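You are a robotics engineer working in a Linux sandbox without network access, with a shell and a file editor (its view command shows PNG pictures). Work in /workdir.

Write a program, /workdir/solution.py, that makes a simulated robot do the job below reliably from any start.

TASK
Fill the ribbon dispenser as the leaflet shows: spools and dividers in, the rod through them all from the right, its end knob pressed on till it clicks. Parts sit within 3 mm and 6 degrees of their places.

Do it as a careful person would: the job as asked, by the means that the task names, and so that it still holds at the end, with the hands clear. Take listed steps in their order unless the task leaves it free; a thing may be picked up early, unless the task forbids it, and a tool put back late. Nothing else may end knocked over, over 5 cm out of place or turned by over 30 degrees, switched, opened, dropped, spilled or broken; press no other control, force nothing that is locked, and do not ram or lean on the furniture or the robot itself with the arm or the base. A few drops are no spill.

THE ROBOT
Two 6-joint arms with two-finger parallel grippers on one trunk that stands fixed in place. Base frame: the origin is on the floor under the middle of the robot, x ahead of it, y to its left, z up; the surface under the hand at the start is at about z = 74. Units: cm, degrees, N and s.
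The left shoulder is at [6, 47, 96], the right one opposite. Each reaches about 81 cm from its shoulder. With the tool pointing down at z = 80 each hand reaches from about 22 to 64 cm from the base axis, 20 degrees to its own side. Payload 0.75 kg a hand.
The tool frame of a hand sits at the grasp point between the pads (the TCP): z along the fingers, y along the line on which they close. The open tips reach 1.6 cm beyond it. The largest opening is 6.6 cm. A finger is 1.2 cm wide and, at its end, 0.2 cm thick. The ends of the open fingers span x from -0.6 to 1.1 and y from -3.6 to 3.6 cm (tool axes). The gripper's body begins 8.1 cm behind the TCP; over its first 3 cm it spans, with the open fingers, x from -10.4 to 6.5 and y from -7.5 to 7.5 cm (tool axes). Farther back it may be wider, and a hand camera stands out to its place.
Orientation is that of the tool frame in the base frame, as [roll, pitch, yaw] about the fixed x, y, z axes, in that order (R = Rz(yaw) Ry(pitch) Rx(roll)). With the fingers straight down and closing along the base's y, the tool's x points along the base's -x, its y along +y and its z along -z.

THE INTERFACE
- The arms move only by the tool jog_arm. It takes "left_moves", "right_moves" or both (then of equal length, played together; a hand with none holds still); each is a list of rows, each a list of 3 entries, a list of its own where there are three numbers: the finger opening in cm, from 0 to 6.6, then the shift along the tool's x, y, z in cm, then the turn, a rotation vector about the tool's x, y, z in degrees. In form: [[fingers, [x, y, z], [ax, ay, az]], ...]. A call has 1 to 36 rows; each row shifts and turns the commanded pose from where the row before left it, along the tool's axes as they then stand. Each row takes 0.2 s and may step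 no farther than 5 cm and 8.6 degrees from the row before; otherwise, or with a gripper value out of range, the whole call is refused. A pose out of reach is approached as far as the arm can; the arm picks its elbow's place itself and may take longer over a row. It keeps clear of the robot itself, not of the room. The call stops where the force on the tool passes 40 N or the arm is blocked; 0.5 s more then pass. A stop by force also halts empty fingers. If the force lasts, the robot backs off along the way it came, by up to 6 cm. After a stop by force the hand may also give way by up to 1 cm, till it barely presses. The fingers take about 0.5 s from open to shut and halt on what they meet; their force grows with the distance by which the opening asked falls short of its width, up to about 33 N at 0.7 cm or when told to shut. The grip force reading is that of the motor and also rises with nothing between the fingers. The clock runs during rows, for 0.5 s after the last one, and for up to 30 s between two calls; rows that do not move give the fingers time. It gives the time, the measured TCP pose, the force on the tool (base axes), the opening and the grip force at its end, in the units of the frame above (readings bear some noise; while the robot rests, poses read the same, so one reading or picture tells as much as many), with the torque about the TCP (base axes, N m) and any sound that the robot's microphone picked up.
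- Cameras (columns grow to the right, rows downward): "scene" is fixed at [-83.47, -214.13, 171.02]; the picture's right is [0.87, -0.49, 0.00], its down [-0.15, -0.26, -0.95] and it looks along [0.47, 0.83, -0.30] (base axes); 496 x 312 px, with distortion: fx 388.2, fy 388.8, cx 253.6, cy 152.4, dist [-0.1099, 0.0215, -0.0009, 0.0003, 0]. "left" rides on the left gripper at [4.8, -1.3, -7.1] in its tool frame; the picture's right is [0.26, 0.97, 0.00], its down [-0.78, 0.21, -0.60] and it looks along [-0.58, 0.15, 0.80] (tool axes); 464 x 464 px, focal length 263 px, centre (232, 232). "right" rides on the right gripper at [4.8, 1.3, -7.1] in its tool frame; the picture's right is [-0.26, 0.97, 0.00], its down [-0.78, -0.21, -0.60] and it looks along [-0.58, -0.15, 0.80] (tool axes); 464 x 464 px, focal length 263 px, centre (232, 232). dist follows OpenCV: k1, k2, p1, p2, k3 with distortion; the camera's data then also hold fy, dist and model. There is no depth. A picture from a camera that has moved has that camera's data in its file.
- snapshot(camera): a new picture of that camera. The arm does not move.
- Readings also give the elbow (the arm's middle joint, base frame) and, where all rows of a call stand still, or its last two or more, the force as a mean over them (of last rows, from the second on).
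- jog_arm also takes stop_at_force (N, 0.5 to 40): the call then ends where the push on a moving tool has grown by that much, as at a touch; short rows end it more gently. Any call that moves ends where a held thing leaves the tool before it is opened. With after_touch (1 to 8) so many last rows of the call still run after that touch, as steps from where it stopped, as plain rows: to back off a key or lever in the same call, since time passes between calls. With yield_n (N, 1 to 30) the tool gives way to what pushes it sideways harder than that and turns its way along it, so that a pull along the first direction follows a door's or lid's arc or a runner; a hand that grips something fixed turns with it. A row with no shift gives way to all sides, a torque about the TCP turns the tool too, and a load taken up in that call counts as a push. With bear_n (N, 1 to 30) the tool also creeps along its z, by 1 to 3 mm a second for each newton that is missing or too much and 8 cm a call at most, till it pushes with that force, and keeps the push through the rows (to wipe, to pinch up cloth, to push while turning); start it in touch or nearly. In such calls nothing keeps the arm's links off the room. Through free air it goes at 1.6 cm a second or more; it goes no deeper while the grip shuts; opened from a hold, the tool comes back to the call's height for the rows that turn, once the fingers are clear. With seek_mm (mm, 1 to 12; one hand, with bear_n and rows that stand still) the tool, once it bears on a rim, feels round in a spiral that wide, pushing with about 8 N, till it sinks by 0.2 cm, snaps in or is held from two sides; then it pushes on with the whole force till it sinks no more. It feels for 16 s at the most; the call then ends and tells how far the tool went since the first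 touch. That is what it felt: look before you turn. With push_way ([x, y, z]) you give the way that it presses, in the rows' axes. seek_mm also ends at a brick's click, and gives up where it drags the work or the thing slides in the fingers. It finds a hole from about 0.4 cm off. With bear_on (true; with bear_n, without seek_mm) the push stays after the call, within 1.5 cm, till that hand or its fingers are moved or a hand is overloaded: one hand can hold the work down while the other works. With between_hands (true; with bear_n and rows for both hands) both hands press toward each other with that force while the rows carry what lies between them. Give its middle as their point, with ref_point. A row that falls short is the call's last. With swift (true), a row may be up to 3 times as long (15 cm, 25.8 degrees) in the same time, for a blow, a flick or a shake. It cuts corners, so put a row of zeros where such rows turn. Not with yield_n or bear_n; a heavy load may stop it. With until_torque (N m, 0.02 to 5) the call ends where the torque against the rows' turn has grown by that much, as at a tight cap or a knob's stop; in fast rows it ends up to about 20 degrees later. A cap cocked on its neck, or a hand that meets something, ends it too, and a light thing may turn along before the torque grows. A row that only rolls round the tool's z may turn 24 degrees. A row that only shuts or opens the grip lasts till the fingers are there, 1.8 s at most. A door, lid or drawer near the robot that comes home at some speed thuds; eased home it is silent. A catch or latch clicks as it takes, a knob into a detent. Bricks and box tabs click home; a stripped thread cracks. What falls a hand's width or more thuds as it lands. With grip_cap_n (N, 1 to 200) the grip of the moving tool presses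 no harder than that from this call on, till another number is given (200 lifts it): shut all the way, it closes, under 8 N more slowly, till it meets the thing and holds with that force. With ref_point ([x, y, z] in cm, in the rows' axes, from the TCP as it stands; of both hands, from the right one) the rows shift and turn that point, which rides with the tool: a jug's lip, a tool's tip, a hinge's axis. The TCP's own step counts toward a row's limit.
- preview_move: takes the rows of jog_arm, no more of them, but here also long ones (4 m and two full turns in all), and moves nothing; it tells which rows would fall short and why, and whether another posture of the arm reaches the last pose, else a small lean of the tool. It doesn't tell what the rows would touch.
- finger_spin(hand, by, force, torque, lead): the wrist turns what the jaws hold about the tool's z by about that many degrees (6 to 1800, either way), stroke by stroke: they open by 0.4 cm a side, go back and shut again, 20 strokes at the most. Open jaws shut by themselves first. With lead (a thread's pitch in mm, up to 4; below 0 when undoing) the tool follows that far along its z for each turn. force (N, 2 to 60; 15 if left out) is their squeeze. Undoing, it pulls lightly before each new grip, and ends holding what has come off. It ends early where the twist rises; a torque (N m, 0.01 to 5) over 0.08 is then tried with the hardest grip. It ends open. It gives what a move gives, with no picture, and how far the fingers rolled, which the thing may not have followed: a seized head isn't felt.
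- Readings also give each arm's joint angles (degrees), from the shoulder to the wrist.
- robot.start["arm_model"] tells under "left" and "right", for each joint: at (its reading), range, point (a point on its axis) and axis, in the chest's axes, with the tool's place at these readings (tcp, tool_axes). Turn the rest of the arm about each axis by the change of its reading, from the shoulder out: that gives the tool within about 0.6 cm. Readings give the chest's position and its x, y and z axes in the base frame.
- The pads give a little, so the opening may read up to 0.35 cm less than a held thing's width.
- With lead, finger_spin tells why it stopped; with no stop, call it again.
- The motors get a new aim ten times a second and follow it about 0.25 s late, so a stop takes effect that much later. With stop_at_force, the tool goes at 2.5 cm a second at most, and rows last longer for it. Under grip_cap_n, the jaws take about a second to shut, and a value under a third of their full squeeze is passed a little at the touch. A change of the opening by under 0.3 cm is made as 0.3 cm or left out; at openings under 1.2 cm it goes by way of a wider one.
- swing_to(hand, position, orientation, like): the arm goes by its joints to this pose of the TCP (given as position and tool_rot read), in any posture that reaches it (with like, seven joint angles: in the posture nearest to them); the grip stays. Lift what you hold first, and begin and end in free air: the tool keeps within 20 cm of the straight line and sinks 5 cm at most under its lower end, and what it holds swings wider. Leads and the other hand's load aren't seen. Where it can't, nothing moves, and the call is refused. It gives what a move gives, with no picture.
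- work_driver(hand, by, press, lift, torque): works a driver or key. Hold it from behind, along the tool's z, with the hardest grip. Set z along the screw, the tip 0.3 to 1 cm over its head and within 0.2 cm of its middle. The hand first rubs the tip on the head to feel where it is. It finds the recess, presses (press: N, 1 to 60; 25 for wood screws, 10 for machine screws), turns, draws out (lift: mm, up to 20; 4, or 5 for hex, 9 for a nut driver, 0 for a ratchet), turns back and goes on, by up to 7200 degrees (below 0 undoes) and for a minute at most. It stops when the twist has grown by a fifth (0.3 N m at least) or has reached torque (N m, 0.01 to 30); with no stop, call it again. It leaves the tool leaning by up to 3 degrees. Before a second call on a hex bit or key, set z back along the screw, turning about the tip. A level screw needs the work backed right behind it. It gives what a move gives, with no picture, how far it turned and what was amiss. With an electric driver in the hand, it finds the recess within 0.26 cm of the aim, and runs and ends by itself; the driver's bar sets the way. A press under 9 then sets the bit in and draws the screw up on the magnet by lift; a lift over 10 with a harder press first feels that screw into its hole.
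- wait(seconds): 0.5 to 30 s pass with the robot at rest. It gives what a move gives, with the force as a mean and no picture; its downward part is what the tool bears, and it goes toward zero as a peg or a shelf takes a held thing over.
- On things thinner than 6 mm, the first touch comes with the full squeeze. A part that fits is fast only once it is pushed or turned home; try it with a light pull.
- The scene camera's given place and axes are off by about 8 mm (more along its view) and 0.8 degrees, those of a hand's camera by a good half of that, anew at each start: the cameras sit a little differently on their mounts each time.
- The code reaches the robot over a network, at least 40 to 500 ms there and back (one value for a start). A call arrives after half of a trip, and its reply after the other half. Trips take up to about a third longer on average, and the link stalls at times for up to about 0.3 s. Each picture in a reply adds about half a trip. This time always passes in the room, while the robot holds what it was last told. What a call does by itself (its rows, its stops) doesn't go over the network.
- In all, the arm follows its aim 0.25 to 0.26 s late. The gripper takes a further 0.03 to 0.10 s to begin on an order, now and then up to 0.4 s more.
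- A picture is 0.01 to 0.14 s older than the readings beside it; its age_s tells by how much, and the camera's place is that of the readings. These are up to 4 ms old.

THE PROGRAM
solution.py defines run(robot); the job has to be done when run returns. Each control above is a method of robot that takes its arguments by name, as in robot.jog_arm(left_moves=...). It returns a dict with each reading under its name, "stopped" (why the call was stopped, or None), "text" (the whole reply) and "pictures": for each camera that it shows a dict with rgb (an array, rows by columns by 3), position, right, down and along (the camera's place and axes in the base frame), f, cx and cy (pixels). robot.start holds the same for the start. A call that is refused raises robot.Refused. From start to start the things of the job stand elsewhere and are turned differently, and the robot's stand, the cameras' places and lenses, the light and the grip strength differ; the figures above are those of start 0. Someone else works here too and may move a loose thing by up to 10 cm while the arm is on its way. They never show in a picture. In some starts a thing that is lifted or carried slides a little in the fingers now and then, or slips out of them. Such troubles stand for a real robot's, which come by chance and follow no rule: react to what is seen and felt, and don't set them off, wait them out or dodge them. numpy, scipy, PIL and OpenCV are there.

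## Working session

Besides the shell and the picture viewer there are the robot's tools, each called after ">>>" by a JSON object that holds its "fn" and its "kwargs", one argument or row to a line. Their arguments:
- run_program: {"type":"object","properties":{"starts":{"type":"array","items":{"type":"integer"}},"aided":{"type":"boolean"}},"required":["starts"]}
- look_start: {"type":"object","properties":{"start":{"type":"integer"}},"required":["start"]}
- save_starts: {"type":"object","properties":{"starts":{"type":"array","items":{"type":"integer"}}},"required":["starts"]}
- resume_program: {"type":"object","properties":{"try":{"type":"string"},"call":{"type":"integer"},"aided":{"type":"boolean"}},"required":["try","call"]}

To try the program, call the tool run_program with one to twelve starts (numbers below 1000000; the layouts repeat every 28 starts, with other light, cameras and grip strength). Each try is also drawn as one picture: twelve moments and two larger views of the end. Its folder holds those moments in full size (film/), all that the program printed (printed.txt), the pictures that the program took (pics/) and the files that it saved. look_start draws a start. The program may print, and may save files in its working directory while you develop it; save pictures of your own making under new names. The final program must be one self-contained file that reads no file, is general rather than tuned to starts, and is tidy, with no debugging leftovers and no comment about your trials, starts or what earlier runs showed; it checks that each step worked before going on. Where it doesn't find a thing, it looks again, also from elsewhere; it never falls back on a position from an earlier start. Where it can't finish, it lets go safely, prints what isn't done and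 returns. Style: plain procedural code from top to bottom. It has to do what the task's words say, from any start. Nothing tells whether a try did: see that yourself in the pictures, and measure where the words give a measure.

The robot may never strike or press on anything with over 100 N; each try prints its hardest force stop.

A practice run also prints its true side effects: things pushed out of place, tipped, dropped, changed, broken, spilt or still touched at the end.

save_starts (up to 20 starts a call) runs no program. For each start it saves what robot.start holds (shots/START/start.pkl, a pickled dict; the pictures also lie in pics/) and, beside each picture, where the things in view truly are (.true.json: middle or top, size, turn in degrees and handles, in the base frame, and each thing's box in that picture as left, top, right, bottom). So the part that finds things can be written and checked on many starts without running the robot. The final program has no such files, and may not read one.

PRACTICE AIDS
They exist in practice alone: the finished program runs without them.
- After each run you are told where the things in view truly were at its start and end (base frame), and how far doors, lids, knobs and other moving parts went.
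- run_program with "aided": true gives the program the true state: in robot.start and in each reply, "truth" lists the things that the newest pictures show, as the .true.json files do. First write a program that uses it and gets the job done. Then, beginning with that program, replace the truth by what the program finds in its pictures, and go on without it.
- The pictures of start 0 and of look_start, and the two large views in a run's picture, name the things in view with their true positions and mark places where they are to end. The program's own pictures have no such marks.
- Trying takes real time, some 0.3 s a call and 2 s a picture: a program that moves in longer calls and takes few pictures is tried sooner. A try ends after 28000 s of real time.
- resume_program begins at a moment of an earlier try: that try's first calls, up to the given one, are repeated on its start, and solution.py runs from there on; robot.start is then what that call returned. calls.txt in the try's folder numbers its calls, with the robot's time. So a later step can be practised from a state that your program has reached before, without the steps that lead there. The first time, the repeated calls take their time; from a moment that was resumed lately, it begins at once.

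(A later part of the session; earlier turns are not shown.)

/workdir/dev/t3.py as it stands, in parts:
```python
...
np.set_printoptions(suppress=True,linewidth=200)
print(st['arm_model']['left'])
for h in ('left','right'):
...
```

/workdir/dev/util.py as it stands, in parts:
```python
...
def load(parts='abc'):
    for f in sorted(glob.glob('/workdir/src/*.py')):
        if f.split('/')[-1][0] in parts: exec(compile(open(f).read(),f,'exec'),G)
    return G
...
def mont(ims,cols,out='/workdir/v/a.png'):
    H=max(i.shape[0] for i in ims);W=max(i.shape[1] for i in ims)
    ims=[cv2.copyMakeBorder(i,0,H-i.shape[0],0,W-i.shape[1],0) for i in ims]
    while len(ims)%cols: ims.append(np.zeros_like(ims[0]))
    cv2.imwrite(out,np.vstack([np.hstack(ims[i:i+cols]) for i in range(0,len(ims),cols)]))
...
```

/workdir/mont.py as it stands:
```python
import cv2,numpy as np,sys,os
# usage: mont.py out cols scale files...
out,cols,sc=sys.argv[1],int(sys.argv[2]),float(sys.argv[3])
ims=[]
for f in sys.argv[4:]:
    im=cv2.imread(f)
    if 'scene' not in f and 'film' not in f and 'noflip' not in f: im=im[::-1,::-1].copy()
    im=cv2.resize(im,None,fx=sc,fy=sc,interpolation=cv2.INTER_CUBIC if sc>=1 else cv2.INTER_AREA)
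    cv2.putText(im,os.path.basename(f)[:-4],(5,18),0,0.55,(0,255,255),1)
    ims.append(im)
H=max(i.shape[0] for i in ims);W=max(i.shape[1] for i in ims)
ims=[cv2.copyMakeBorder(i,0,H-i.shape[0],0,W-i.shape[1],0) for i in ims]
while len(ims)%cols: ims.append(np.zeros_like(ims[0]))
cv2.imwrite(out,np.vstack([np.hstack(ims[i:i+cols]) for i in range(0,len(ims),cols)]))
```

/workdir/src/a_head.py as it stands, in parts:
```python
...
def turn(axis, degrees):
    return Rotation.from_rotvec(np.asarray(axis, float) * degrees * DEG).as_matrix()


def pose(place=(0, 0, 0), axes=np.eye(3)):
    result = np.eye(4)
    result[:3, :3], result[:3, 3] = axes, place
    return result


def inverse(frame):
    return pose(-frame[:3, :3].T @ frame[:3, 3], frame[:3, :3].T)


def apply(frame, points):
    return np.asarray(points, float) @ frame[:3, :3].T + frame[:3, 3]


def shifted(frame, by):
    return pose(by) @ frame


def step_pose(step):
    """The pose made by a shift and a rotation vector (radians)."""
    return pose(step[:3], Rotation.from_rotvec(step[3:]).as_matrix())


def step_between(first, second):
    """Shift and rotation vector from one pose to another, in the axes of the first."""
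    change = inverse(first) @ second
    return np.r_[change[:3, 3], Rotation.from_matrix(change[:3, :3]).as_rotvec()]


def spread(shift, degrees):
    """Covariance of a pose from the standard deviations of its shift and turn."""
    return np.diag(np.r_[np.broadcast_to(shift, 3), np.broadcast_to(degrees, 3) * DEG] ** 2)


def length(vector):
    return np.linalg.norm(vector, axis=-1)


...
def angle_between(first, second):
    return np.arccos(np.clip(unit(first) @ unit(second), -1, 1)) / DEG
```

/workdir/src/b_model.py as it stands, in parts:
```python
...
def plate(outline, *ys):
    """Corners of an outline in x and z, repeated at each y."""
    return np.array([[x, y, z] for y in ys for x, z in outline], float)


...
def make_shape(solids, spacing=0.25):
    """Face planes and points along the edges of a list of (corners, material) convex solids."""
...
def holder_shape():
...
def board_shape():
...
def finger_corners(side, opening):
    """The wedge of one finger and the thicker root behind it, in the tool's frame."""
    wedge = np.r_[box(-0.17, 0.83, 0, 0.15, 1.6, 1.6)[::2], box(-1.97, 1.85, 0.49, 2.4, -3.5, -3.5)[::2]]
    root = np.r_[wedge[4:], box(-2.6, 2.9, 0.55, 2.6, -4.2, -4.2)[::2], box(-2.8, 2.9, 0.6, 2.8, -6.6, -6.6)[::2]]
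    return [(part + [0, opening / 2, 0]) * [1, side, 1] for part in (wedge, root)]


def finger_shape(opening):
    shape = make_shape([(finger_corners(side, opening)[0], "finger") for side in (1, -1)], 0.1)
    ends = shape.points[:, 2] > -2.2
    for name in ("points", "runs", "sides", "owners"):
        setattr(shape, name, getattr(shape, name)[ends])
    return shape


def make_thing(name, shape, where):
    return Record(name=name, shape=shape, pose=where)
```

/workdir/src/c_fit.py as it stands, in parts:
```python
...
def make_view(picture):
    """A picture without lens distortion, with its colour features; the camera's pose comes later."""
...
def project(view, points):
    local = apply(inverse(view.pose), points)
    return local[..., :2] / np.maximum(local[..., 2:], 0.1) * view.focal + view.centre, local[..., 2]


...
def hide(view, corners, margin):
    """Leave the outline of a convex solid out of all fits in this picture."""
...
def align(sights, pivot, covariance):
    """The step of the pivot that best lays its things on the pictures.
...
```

View /workdir/v/a.png

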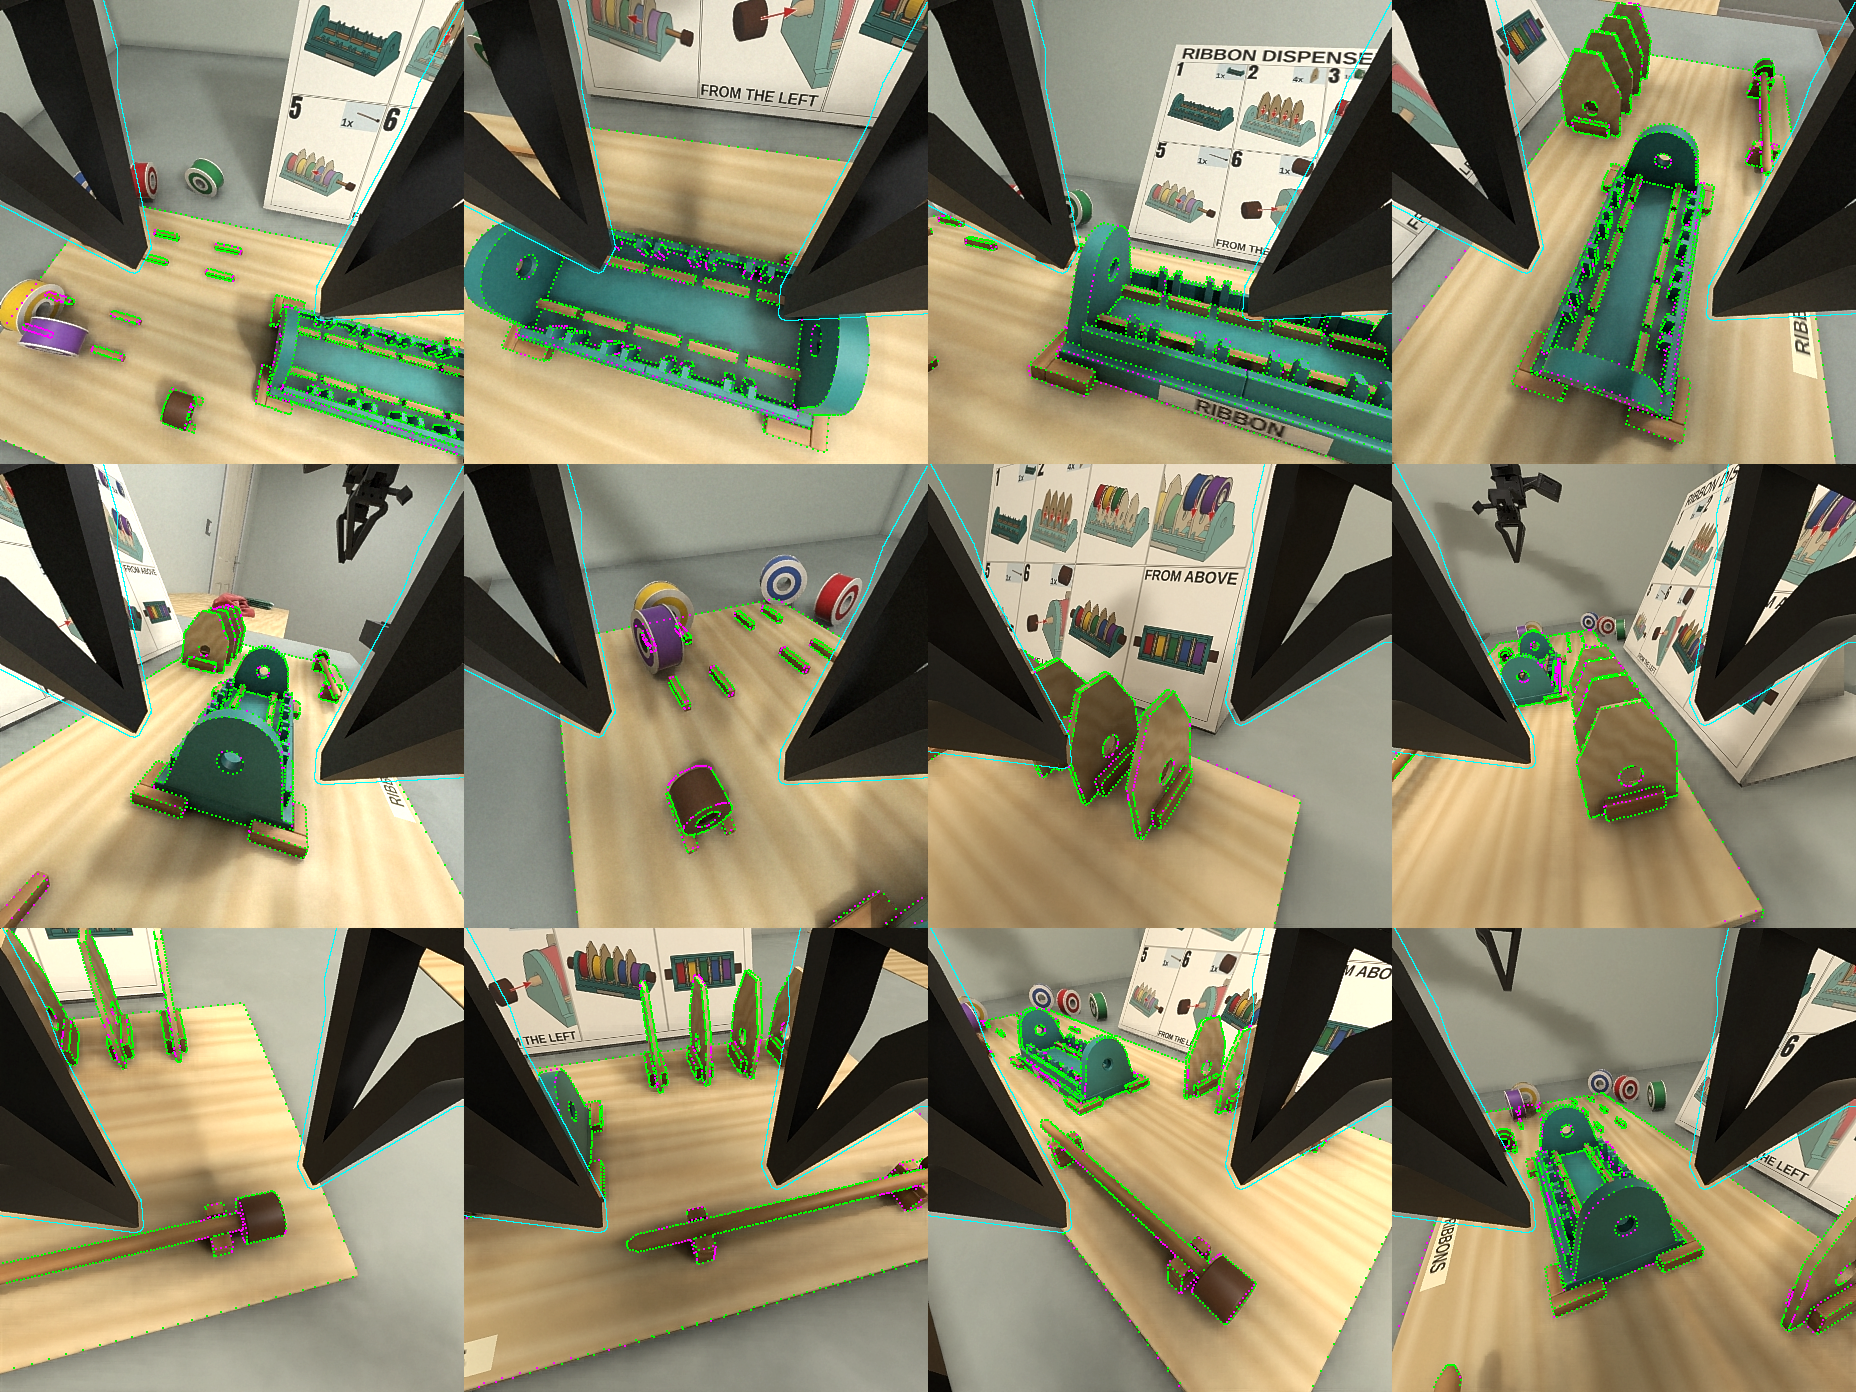

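```bash
cd /workdir
python3 - <<'EOF'
import pickle
log=pickle.load(open('runs/005_start0/log.pkl','rb'))
r=log[4][2]
print({k:v for k,v in r.items() if k!='pictures'})
EOF
ls runs/006_start1/pics/*.png | head -40; python3 mont.py v/a.png 4 1 $(ls runs/006_start1/pics/*_right.png | sed -n '2,3p;5,8p;10,15p')
```

```text
{'stopped': None, 'text': "time: 6.5\nleft_position: [41.33, 8.37, 89.95]\nleft_tool_rot: [179.2, -9.8, 180.0]\nleft_force: [-5.5, 5.7, 0.0]\nleft_moment: [-0.03, -0.09, -0.07]\nleft_gripper_width: 6.61\nleft_gripper_force: 0.0\nleft_joint angles: [45.1, 44.0, 0.0, 53.2, 6.4, 90.2, 44.6]\nleft_elbow: [23.69, 29.2, 113.39]\nright_position: [33.93, -24.83, 94.85]\nright_tool_rot: [-179.9, -0.3, 179.9]\nright_force: [3.7, 3.2, -0.3]\nright_moment: [-0.04, -0.01, -0.03]\nright_gripper_width: 6.61\nright_gripper_force: 0.1\nright_joint angles: [38.4, 3.4, 0.0, 107.5, 0.2, 69.3, 38.4]\nright_elbow: [12.09, -42.2, 125.61]\nleft joints allow a turn about the tool's z of: [220.0, -130.0]\nchest position: [0.0, 0.02, 96.0]\nchest axes: [[1.0, 0.0, 0.0], [0.0, 1.0, 0.0], [0.0, 0.0, 1.0]]", 'time': 6.5, 'left_position': [41.33, 8.37, 89.95], 'left_tool_rot': [179.2, -9.8, 180.0], 'left_force': [-5.5, 5.7, 0.0], 'left_moment': [-0.03, -0.09, -0.07], 'left_gripper_width': 6.61, 'left_gripper_force': 0.0, 'left_joint angles': [45.1, 44.0, 0.0, 53.2, 6.4, 90.2, 44.6], 'left_elbow': [23.69, 29.2, 113.39], 'right_position': [33.93, -24.83, 94.85], 'right_tool_rot': [-179.9, -0.3, 179.9], 'right_force': [3.7, 3.2, -0.3], 'right_moment': [-0.04, -0.01, -0.03], 'right_gripper_width': 6.61, 'right_gripper_force': 0.1, 'right_joint angles': [38.4, 3.4, 0.0, 107.5, 0.2, 69.3, 38.4], 'right_elbow': [12.09, -42.2, 125.61], "left joints allow a turn about the tool's z of": [220.0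, -130.0], 'chest position': [0.0, 0.02, 96.0], 'chest axes': [[1.0, 0.0, 0.0], [0.0, 1.0, 0.0], [0.0, 0.0, 1.0]]}
runs/006_start1/pics/000_left.png
runs/006_start1/pics/000_right.png
runs/006_start1/pics/000_scene.png
runs/006_start1/pics/008_right.png
runs/006_start1/pics/011_right.png
runs/006_start1/pics/014_right.png
runs/006_start1/pics/016_right.png
runs/006_start1/pics/019_right.png
runs/006_start1/pics/021_right.png
runs/006_start1/pics/024_right.png
runs/006_start1/pics/026_right.png
runs/006_start1/pics/029_right.png
runs/006_start1/pics/031_right.png
runs/006_start1/pics/034_right.png
runs/006_start1/pics/037_right.png
runs/006_start1/pics/040_right.png
runs/006_start1/pics/042_right.png
runs/006_start1/pics/047_left.png
runs/006_start1/pics/050_right.png
runs/006_start1/pics/052_left.png
runs/006_start1/pics/054_right.png
runs/006_start1/pics/057_left.png
runs/006_start1/pics/059_right.png
runs/006_start1/pics/061_left.png
runs/006_start1/pics/064_right.png
runs/006_start1/pics/066_left.png
runs/006_start1/pics/069_right.png
runs/006_start1/pics/071_left.png
runs/006_start1/pics/073_right.png
runs/006_start1/pics/076_left.png
runs/006_start1/pics/078_right.png
runs/006_start1/pics/080_left.png
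runs/006_start1/pics/083_right.png
```

View /workdir/v/a.png

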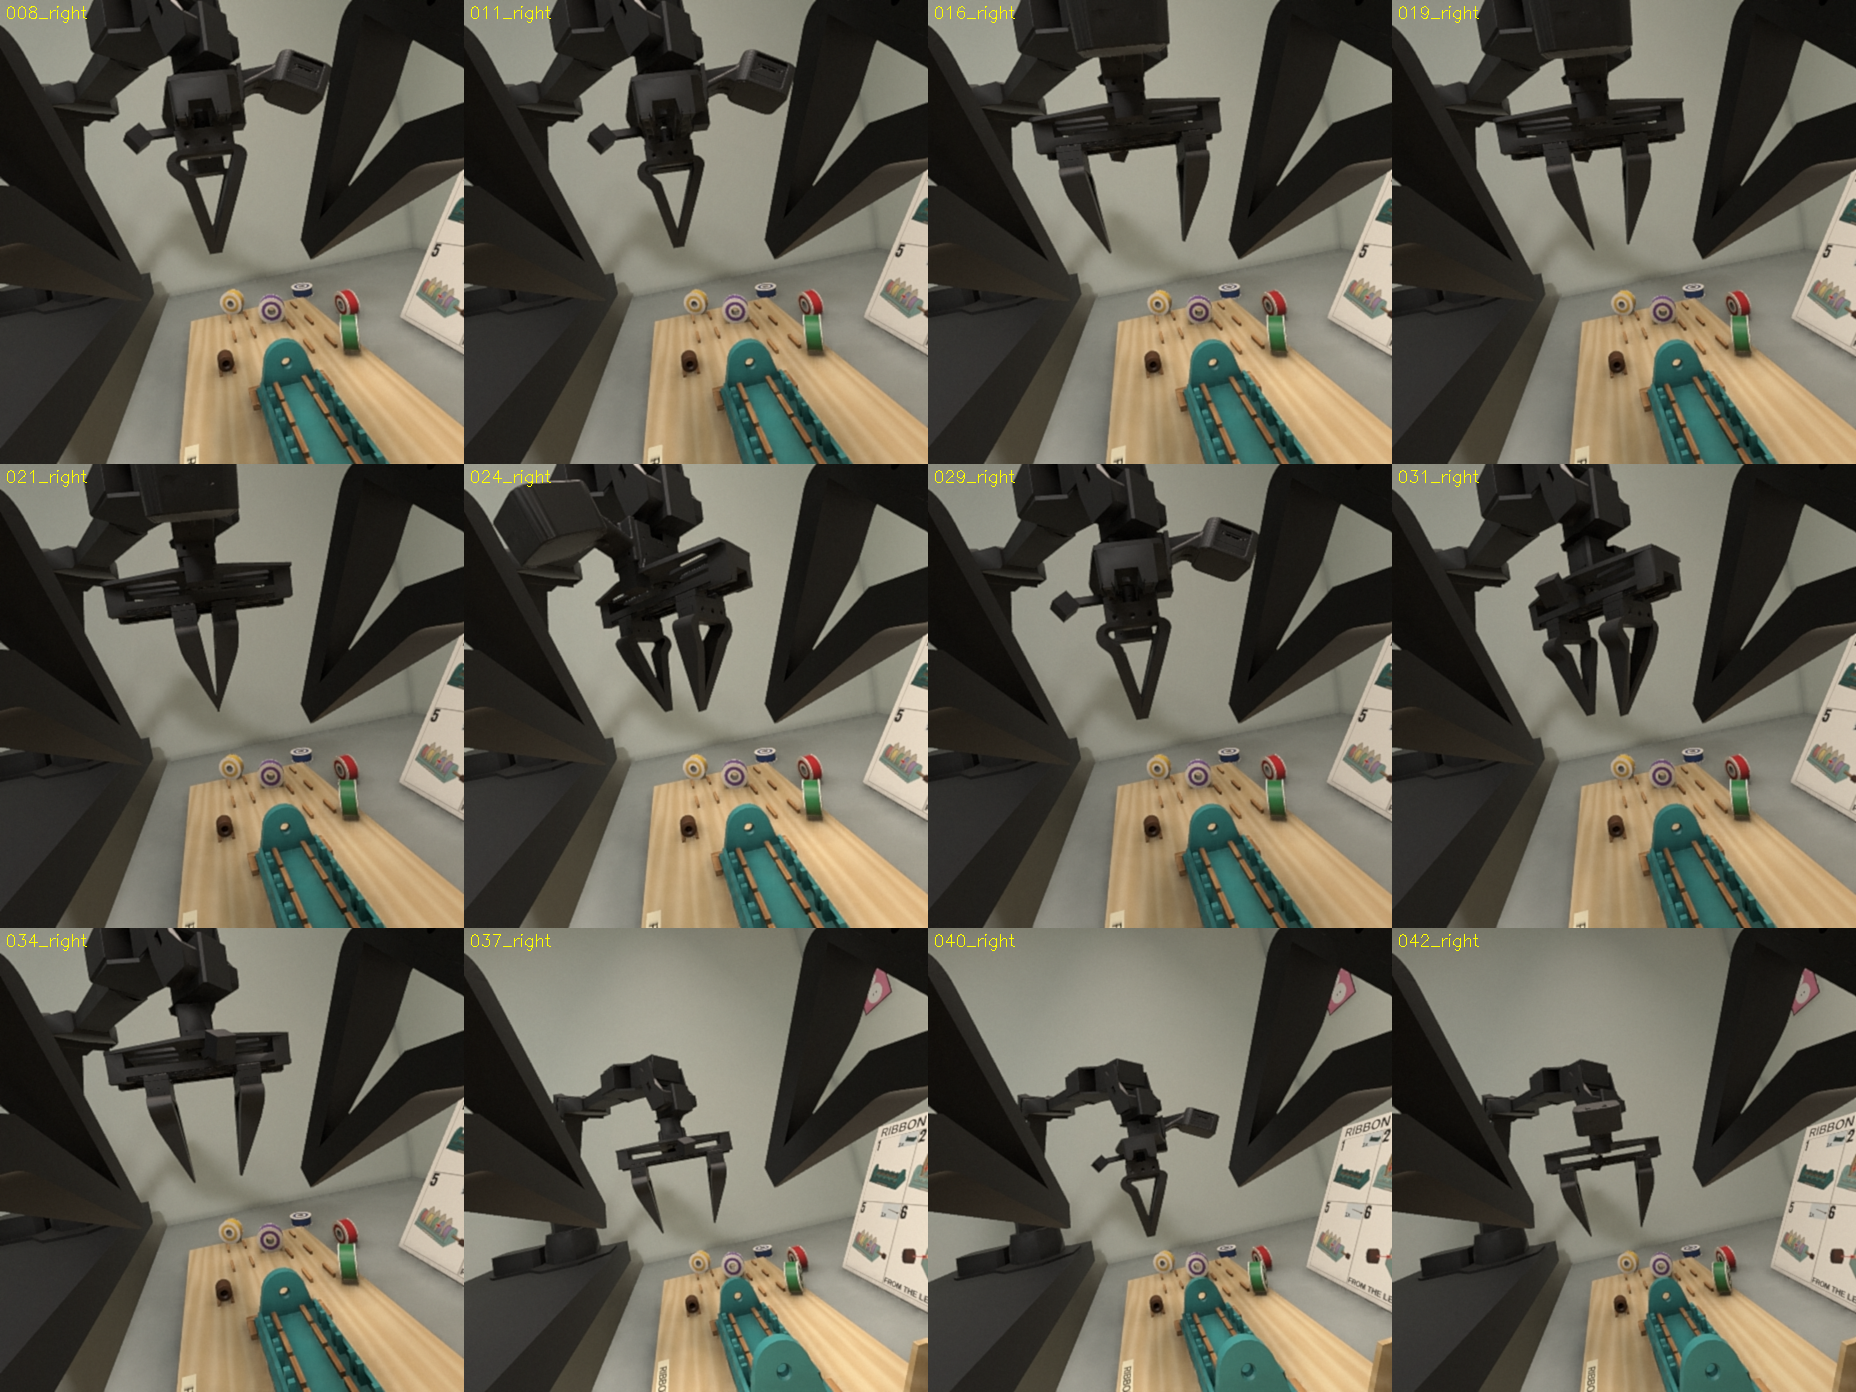

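```bash
cd /workdir && cat > dev/t4.py <<'EOF'
from util import *
sys.path.insert(0,'/workdir')
globals().update(load())
holder=make_thing('holder',holder_shape(),pose());board=make_thing('board',board_shape(),pose())
kit=[holder,board]
log=pickle.load(open('/workdir/runs/006_start1/log.pkl','rb'))
O=np.array([41.7,3.8,74.9])
def body(side):
    return [box(-2.6,2.6,-7.5,7.5,-11.6,-7.4), box(2.6,6.4,-1.3*side-1.1,-1.3*side+1.1,-9.2,-6.3),
      plate([(-2.6,-12.3),(-6.3,-10.2),(-10.4,-11),(-10.6,-15.8),(-6,-16.2),(-2.6,-14.3)],-2.3,2.3), box(-3.2,3.2,-3.2,3.2,-23.5,-11.6)]
def wire(im,v,c,T,col,s):
    sh=make_shape([(c,'finger')],0.15);px,d=project(v,apply(T,sh.points))
    for u in ((px[d>1]+.5)*s-.5).round().astype(int):
        if (u>=0).all() and (u<464*s-1).all(): im[u[1]:u[1]+2,u[0]:u[0]+2]=col
last=log[0][2];mount=None;ims=[];prev=np.zeros(6);n=0;pl=np.zeros(6)
for kind,h,r in [('shot','right',log[0][2])]+log[1:]:
    if kind!='shot':
        last=r;continue
    if h!='right':continue
    n+=1
    if n>15:break
    p=r['pictures'][h];v=make_view(p);d=last
    tl=lambda h:pose(d[h+'_position'],Rotation.from_euler('xyz',d[h+'_tool_rot'],degrees=True).as_matrix())
    tool=tl(h);cam=pose(p['position'],Rotation.from_matrix(np.c_[p['right'],p['down'],p['along']]).as_matrix())
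    if mount is None:
        v.pose=inverse(tool)@cam
        f=align([(v,[make_thing('f',finger_shape(6.6),pose())],[])],v.pose,spread(.4,.4));mount=v.pose@inverse(step_pose(f.step));continue
    v.pose=mount
    for side in (1,-1):
        for c in finger_corners(side,6.6): hide(v,c,3)
    tool=shifted(tool,-O);v.pose=tool@mount
    g=align([(v,kit,[])],tool,spread(.6,2.5));true=tool@inverse(step_pose(g.step));v.pose=true@mount
    L=shifted(tl('left'),-O);w=d['left_gripper_width']
    hs=make_shape([(c,'finger') for s in (1,-1) for c in finger_corners(s,w)[:1]]+[(body(1)[0],'finger')])
    f=align([(v,[make_thing('h',hs,L)],[])],L,spread(.4,2));L=L@step_pose(f.step)
    print(n,g.share,f.share,f.step[:3].round(2),(f.step[3:]/DEG).round(1))
    if n in (2,4,7,9,12,14):
        s=2;im=np.clip(cv2.resize(v.rgb[...,::-1],None,fx=s,fy=s,interpolation=cv2.INTER_CUBIC)*1.8,0,255).astype(np.uint8)
        for c in body(1)+finger_corners(1,w)+finger_corners(-1,w): wire(im,v,c,L,(0,0,255),s)
        wire(im,v,box(-10,19,-58,58,78,85.5),pose(-O),(0,255,255),s)
        ims.append(im[::-1,::-1][:760,:760].copy() if n<13 else im[::-1,::-1][100:860,:760].copy())
mont(ims,3)
EOF
cd dev && python3 t4.py
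```

```text
2 0.7465332492575507 0.3822067603217049 [ 0.03  0.24 -0.4 ] [-2.6  0.9  0.1]
3 0.7327905676210429 0.313062215022123 [0.14 0.19 0.24] [ 4.8  2.3 -1. ]
4 0.7427703225531526 0.3809944916868819 [-0.11  0.01 -0.37] [0.3 2.1 1.7]
5 0.732966701679591 0.4255382891885585 [-0.02  0.08 -0.39] [0.9 0.2 0.3]
6 0.7416677355099246 0.4228855363157536 [-0.08  0.05 -0.37] [1.  0.4 0. ]
7 0.7464517097215706 0.401567015569693 [ 0.18  0.07 -0.52] [ 1.  -0.7  0.2]
8 0.7418275390937611 0.3365468034381013 [-0.06  0.11 -0.41] [ 1.1 -0.2  1.4]
9 0.7506724103219504 0.37312026048545566 [-0.07  0.02 -0.37] [0.7 1.8 2.1]
10 0.7427562208772172 0.41645943338206926 [ 0.02  0.26 -0.24] [-0.6  1.3 -0.1]
11 0.7498853835264184 0.3382606573655855 [ 0.17 -0.31 -0.47] [-0.4  1.2  1.7]
12 0.753488150998479 0.4528878233722687 [-0.18 -0.09 -0.32] [-1.1 -1.3  0.4]
13 0.7161438065894767 0.4857613035202967 [-0.03 -0.1  -0.32] [-1.1  0.1  0.2]
14 0.7162707411233352 0.4059128966201109 [ 0.07  0.01 -0.23] [ 1.1  1.8 -0.5]
15 0.724566335170129 0.434712719626337 [ 0.12  0.12 -0.34] [ 1.1 -0.2 -0. ]
```

View /workdir/v/a.png

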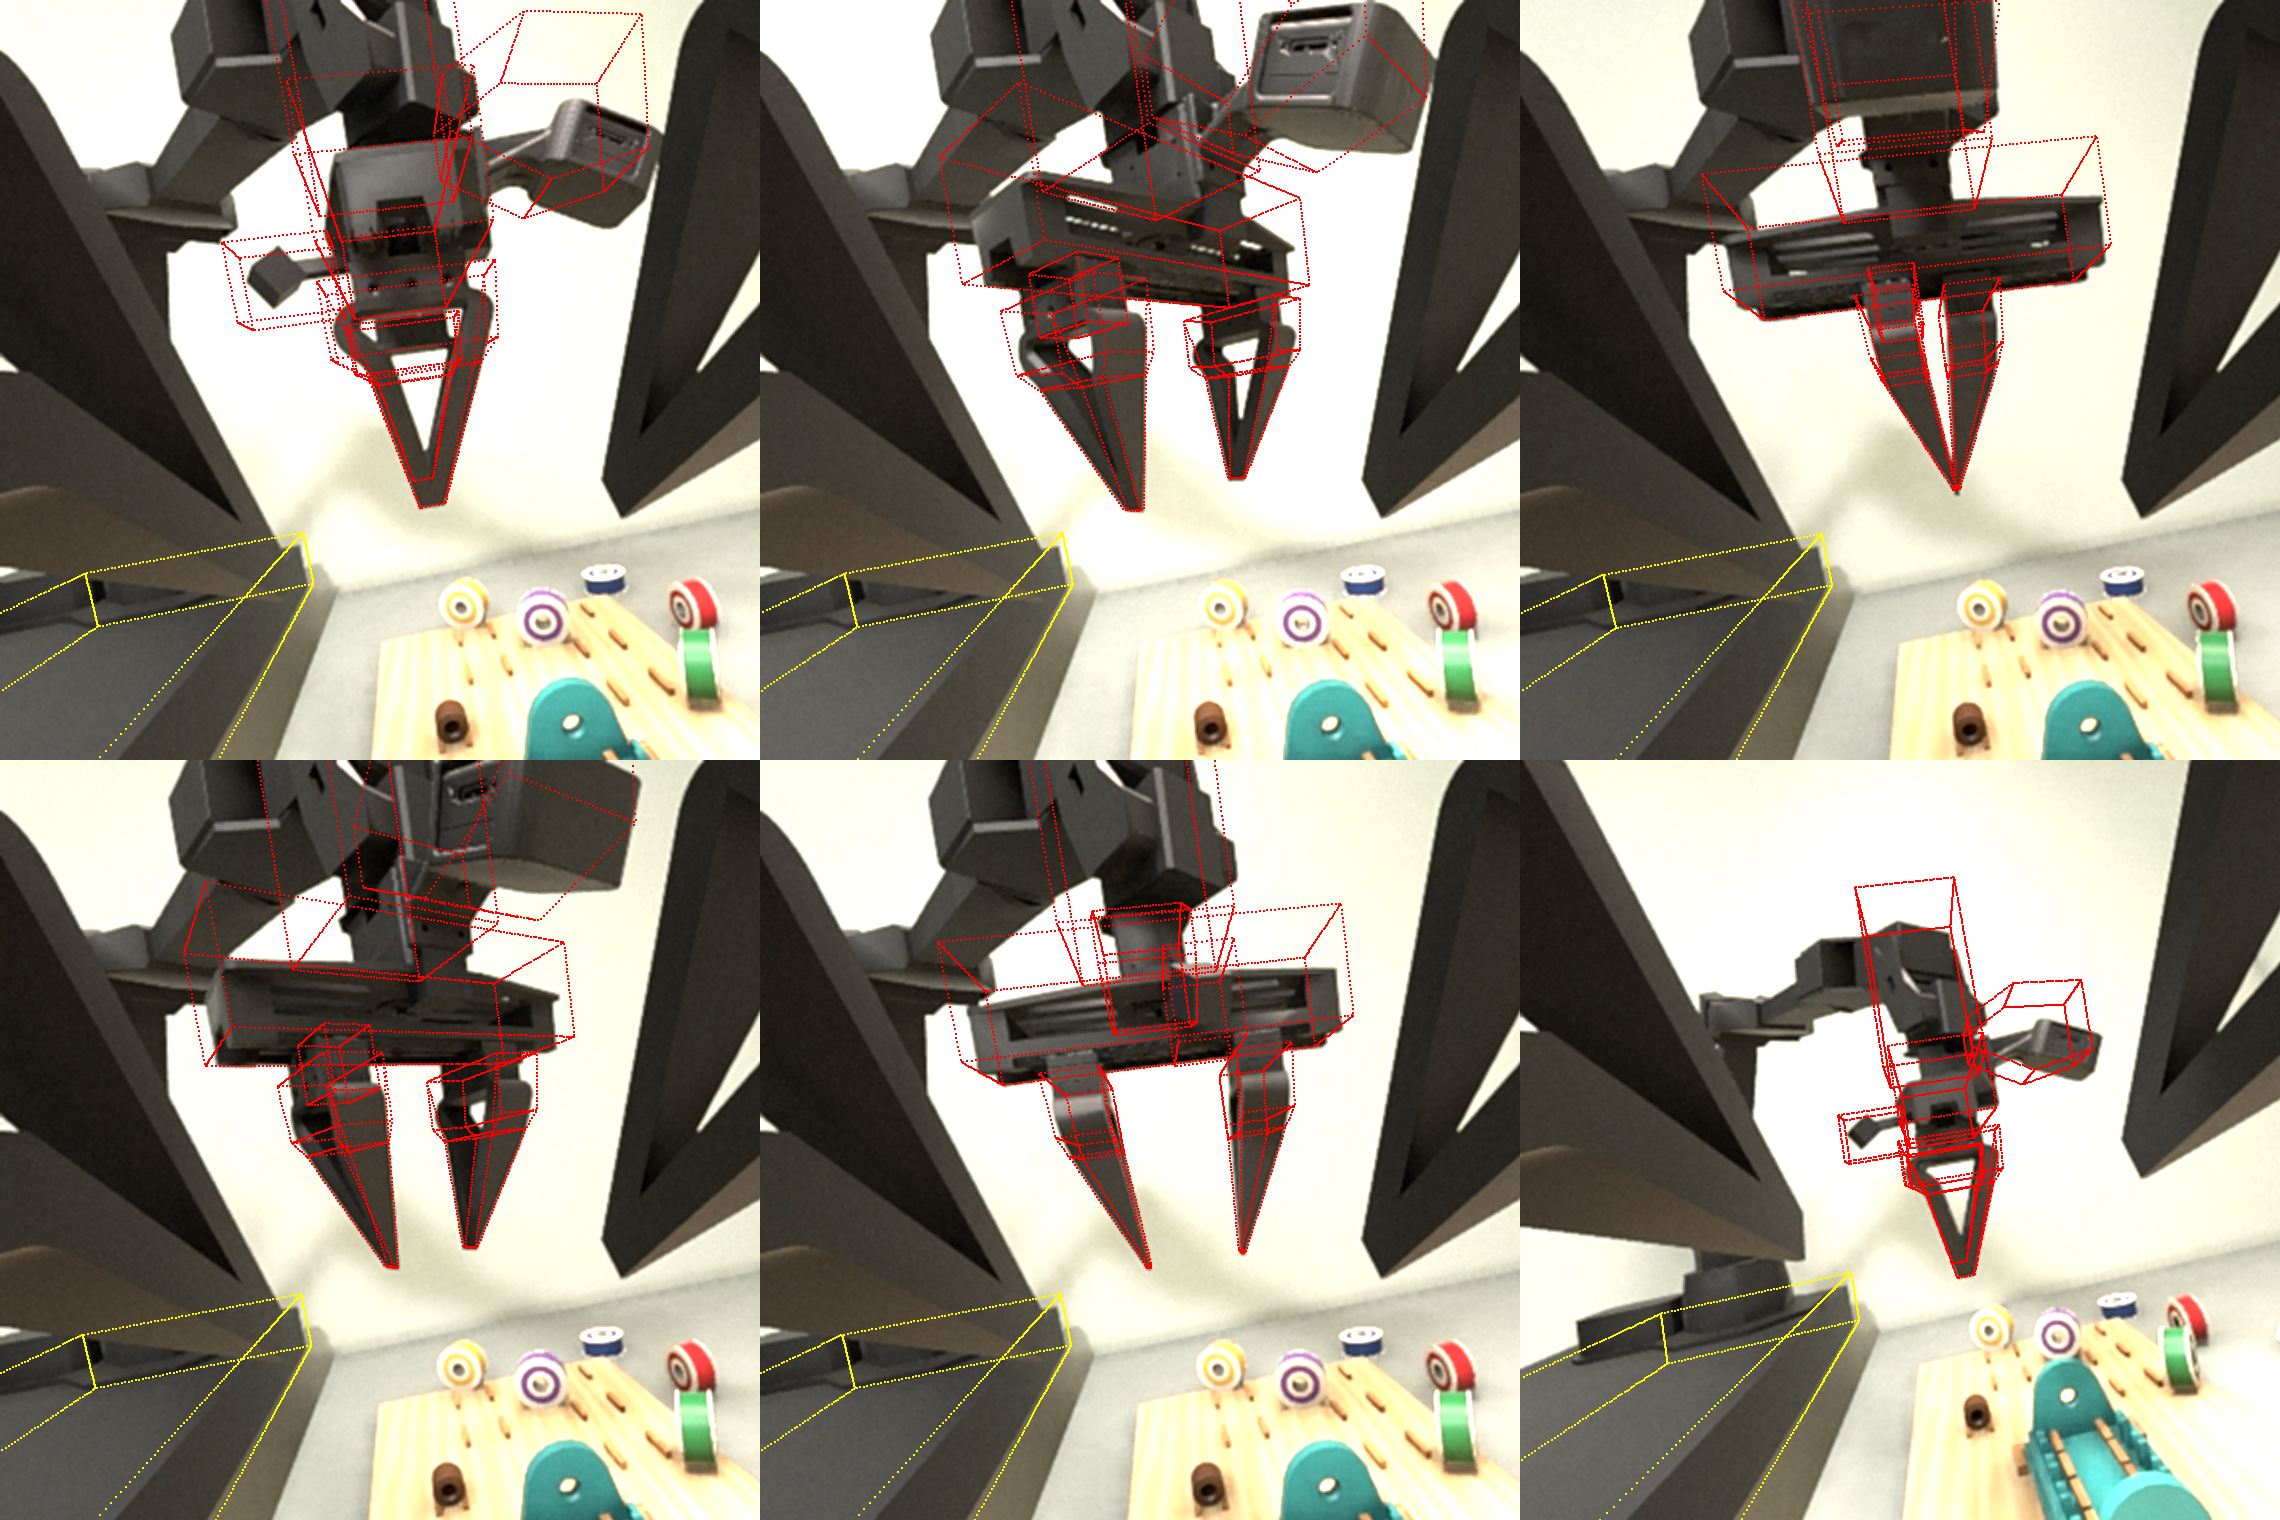

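```bash
cd /workdir
cat > dev/sysid.py <<'EOF'
import sys,pickle
sys.path.insert(0,'/workdir/dev')
from util import *
globals().update(load('ab'))
L1,L2,L3,BEND=np.hypot(30,6),30.,20.,np.degrees(np.arctan2(6,30))
def fk(h,q):
    pl=turn(Z,-q[0]);up=pl@turn(Y,q[1]+BEND);fo=pl@turn(Y,q[1]+q[2]);ax=fo@turn(Z,-q[3])@turn(Y,q[4])@turn(Z,-q[5])
    return pose(np.array([6,47 if h=='left' else -47,96])+up[:,2]*L1+fo[:,2]*L2+ax[:,2]*L3,ax)
def ik(h,T):
    w=T[:3,3]-L3*T[:3,2]-[6,47 if h=='left' else -47,96];d=length(w)
    q1=-np.arctan2(w[1],w[0])/DEG;lean=np.arctan2(length(w[:2]),w[2])/DEG
    up=lean-np.arccos((L1**2+d*d-L2**2)/(2*L1*d))/DEG;fo=lean+np.arccos((L2**2+d*d-L1**2)/(2*L2*d))/DEG
    R=(turn(Z,-q1)@turn(Y,fo)).T@T[:3,:3]
    return np.array([q1,up-BEND,fo-up+BEND,-np.arctan2(R[1,2],R[0,2])/DEG,np.arccos(R[2,2])/DEG,-np.arctan2(R[2,1],-R[2,0])/DEG])
def rp(r,h): return pose(r[h+'_position'],Rotation.from_euler('xyz',r[h+'_tool_rot'],degrees=True).as_matrix())
DOWN=np.diag([-1.,1,-1])
def run(robot):
    r=robot.start;log=[];H=('left','right')
    cmd={h:rp(r,h) for h in H};cq={h:ik(h,cmd[h]) for h in H}
    for h in H: print(h,cq[h].round(2),r[h+'_joint angles'])
    log.append(('start',dict(cq),r))
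    def go(qs,n=1,tag='',**kw):
        mv={}
        for h,q in qs.items():
            rows=[]
            for k in range(n):
                T=fk(h,cq[h]+(q-cq[h])*(k+1)/n);s=step_between(cmd[h],T);cmd[h]=T
                rows.append([6.6,list(s[:3]),list(s[3:]/DEG)])
            cq[h]=q.copy();mv[h+'_moves']=rows
        r=robot.jog_arm(**mv,**kw);log.append((tag,{h:cq[h].copy() for h in H},r));return r
    def wait(t):
        r=robot.wait(seconds=t);log.append(('wait',{h:cq[h].copy() for h in H},r))
    wait(2);wait(5)
    rng=np.random.default_rng(0)
    q0={'left':ik('left',pose((40,8,90),turn(Y,-45)@DOWN)),'right':ik('right',pose((40,-22,90),turn(Z,90)@turn(Y,-40)@DOWN))}
    go(q0,16,'big')
    for t in (.5,1,2,4,8,16):wait(t)
    for d in [.25]*8+[-.25]*16+[.25]*8: go({h:cq[h]+d for h in H},1,'ramp')
    for i in range(40):
        go({h:q0[h]+rng.normal(size=6)*1.3 for h in H},int(rng.choice([2,2,5])),'rand')
        if i%5==4: wait(.5);wait(2)
    for p,q in (((40,30,84),(45,-35,90)),((55,30,84),(30,-35,95)),((30,40,100),(50,-40,100))):
        q0={'left':ik('left',pose(p,DOWN)),'right':ik('right',pose(q,turn(Y,-20)@DOWN))}
        go(q0,20,'big')
        for i in range(12): go({h:q0[h]+rng.normal(size=6)*1.0 for h in H},2,'rand')
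    q0={'left':ik('left',pose((33,20,82),DOWN))};go(q0,14,'big')
    r=go({'left':ik('left',pose((33,20,74),DOWN))},24,'touch',stop_at_force=8);print(r['text'])
    wait(.5);wait(3)
    for i in range(3):
        r=robot.jog_arm(left_moves=[[6.6,[0,0,-1],[0,0,0]]]*2);print(r['left_position'],r['left_tool_rot'],r['left_force']);log.append(('up',None,r))
    pickle.dump(log,open('log.pkl','wb'))
EOF
sed -i 's/pose((33,20,82),DOWN)/pose((42,23,82),DOWN)/; s/pose((33,20,74),DOWN)/pose((42,23,74),DOWN)/' dev/sysid.py; cp dev/sysid.py solution.py
```

```text
(no output)
```

>>> {"fn": "run_program", "kwargs": {
  "starts": [0]
}}

```text
start 0: the program ran to its end; ended at 216 s after 143 calls; force stops 0; side effects: none; picture: runs/007_start0/film.png
truly, at the start (base frame, cm): red satin spool middle [57.9, 38.8, 76.5], turned 104.0 degrees; yellow satin spool middle [38.7, 40.8, 77.6], turned -90.0 degrees; green satin spool middle [60.3, 30.9, 76.5], turned 167.0 degrees; blue satin spool middle [54.2, 44.0, 77.4], turned 61.0 degrees; purple satin spool middle [36.8, 37.1, 77.4], turned 7.0 degrees; spool divider middle [50.5, -6.2, 78.8], turned -90.0 degrees; spool divider middle [50.5, -10.7, 78.8], turned -90.0 degrees; spool divider middle [50.5, -15.2, 78.8], turned -90.0 degrees; spool divider middle [50.5, -19.7, 78.8], turned -90.0 degrees; spool rod middle [32.6, -12.8, 76.9], turned -180.0 degrees; end knob middle [34.7, 24.3, 76.3], turned -87.0 degrees; ribbon holder middle [41.7, 8.8, 78.1], turned -90.0 degrees; ribbon dispenser board middle [41.7, 8.8, 75.5], turned -90.0 degrees; leaflet middle [68.1, 1.1, 87.3], turned -90.0 degrees
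truly, at the end (base frame, cm): red satin spool middle [57.9, 38.8, 76.5], turned 104.0 degrees; yellow satin spool middle [38.7, 40.8, 77.6], turned -90.0 degrees; green satin spool middle [60.3, 30.9, 76.5], turned 167.0 degrees; blue satin spool middle [54.2, 44.0, 77.4], turned 61.0 degrees; purple satin spool middle [36.8, 37.1, 77.4], turned 7.0 degrees; spool divider middle [50.5, -6.2, 78.8], turned -90.0 degrees; spool divider middle [50.5, -10.7, 78.8], turned -90.0 degrees; spool divider middle [50.5, -15.2, 78.8], turned -90.0 degrees; spool divider middle [50.5, -19.7, 78.8], turned -90.0 degrees; spool rod middle [32.6, -12.8, 76.9], turned -180.0 degrees; end knob middle [34.7, 24.3, 76.3], turned -87.0 degrees; ribbon holder middle [41.7, 8.7, 78.1], turned -90.0 degrees; ribbon dispenser board middle [41.7, 8.8, 75.5], turned -90.0 degrees; leaflet middle [68.1, 1.1, 87.3], turned -90.0 degrees
left [15.39 -1.63 94.27  0.1  88.47 15.39] [15.4, -1.5, 0.0, 94.1, 0.1, 88.5, 15.3]
right [-5.483e+01  2.974e+01  6.027e+01 -1.000e-02  9.135e+01 -5.442e+01] [54.8, 29.8, 0.0, 60.3, 0.1, 91.3, 54.4]
time: 208.1
left_position: [42.47, 23.01, 76.56]
left_tool_rot: [179.6, 0.3, 179.7]
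left_force: [-0.7, 0.0, 1.2]
left_moment: [-0.12, -0.07, 0.0]
left_gripper_width: 6.61
left_gripper_force: 0.0
left_joint angles: [33.6, 34.7, 0.0, 99.2, -0.6, 46.1, 33.7]
left_elbow: [24.29, 34.92, 117.29]
right_position: [49.99, -39.09, 100.63]
right_tool_rot: [177.1, 20.5, 178.6]
right_force: [-1.3, 0.5, -0.1]
right_moment: [0.0, -0.02, -0.04]
right_gripper_width: 6.61
right_gripper_force: 0.1
right_joint angles: [10.8, 4.5, 0.0, 97.3, -1.7, 57.6, 12.3]
right_elbow: [14.09, -45.4, 125.4]
left joints allow a turn about the tool's z of: [210.0, -140.0]
chest position: [0.0, 0.02, 96.0]
chest axes: [[1.0, 0.0, 0.0], [0.0, 1.0, 0.0], [0.0, 0.0, 1.0]]
stopped in row 21 (left hand): the force on the tool changed by as much as was asked; the commanded pose now lies on the row's line, as far along as the tool got
[42.18, 23.16, 77.86] [179.2, -0.3, 179.8] [1.8, -1.6, -2.1]
[41.95, 23.31, 79.69] [178.9, -0.7, 179.8] [-0.1, 0.1, -2.7]
[41.85, 23.36, 81.57] [178.9, -0.8, 179.8] [0.5, 0.4, -3.1]
```

```bash
cd /workdir
cd dev && cat > t5.py <<'EOF'
from sysid import *
import sysid
from scipy.optimize import least_squares
np.set_printoptions(suppress=True,linewidth=200,precision=2)
log=pickle.load(open('/workdir/runs/007_start0/log.pkl','rb'))
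SG={'left':np.ones(6),'right':np.array([-1,1,1,-1,1,-1])}
rq=lambda r,h:np.array(r[h+'_joint angles'])[[0,1,3,4,5,6]]*SG[h]
m=log[0][2]['arm_model']['left'];P=np.array(m['point'])
print(length(P[3]-P[1]),length(P[5]-P[3]),length(m['tcp']-P[5]),angle_between(P[3]-P[1],Z)-m['at'][1])
def res(x):
    sysid.L1,sysid.L2,sysid.L3,sysid.BEND=x
    return np.concatenate([fk(h,rq(r,h))[:3,3]-r[h+'_position'] for _,_,r in log for h in SG])
old=[L1,L2,L3,BEND];s=least_squares(res,old);print(s.x.round(3),s.fun.std());new=s.x
def conv(h,q):
    sysid.L1,sysid.L2,sysid.L3,sysid.BEND=old;T=fk(h,q);sysid.L1,sysid.L2,sysid.L3,sysid.BEND=new;return ik(h,T)
D={}
for h in SG:
    D[h]=[(tag,r['time'],conv(h,c[h]),ik(h,rp(r,h))) for tag,c,r in log if c]
pickle.dump(D,open('t5.pkl','wb'))
import matplotlib;matplotlib.use('Agg');import matplotlib.pyplot as plt
f,ax=plt.subplots(6,2,figsize=(20,15))
for k,h in enumerate(SG):
    c=np.array([d[2] for d in D[h]]);q=np.array([d[3] for d in D[h]]);n=98
    for j in range(6):
        ax[j,k].plot(c[3:n,j],'.-');ax[j,k].plot(q[3:n,j],'.-');ax[j,k].grid()
        w=[i-3 for i,d in enumerate(D[h][:n]) if d[0]=='wait' and i>3];ax[j,k].plot(w,q[3:n,j][w],'kx')
plt.tight_layout();plt.savefig('/workdir/v/a.png',dpi=90)
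for h in SG:
    for d in D[h][:10]:print(h,d[0],d[1],d[3]-d[2])
EOF
python3 t5.py
```

```text
30.583067210467952 29.996111414648396 19.97416581487197 11.234671299100965
[30.6  30.01 19.98 11.21] 0.025565366560074406Traceback (most recent call last):
  File "/workdir/dev/t5.py", line 20, in <module>
    import matplotlib;matplotlib.use('Agg');import matplotlib.pyplot as plt
    ^^^^^^^^^^^^^^^^^
ModuleNotFoundError: No module named 'matplotlib'
```

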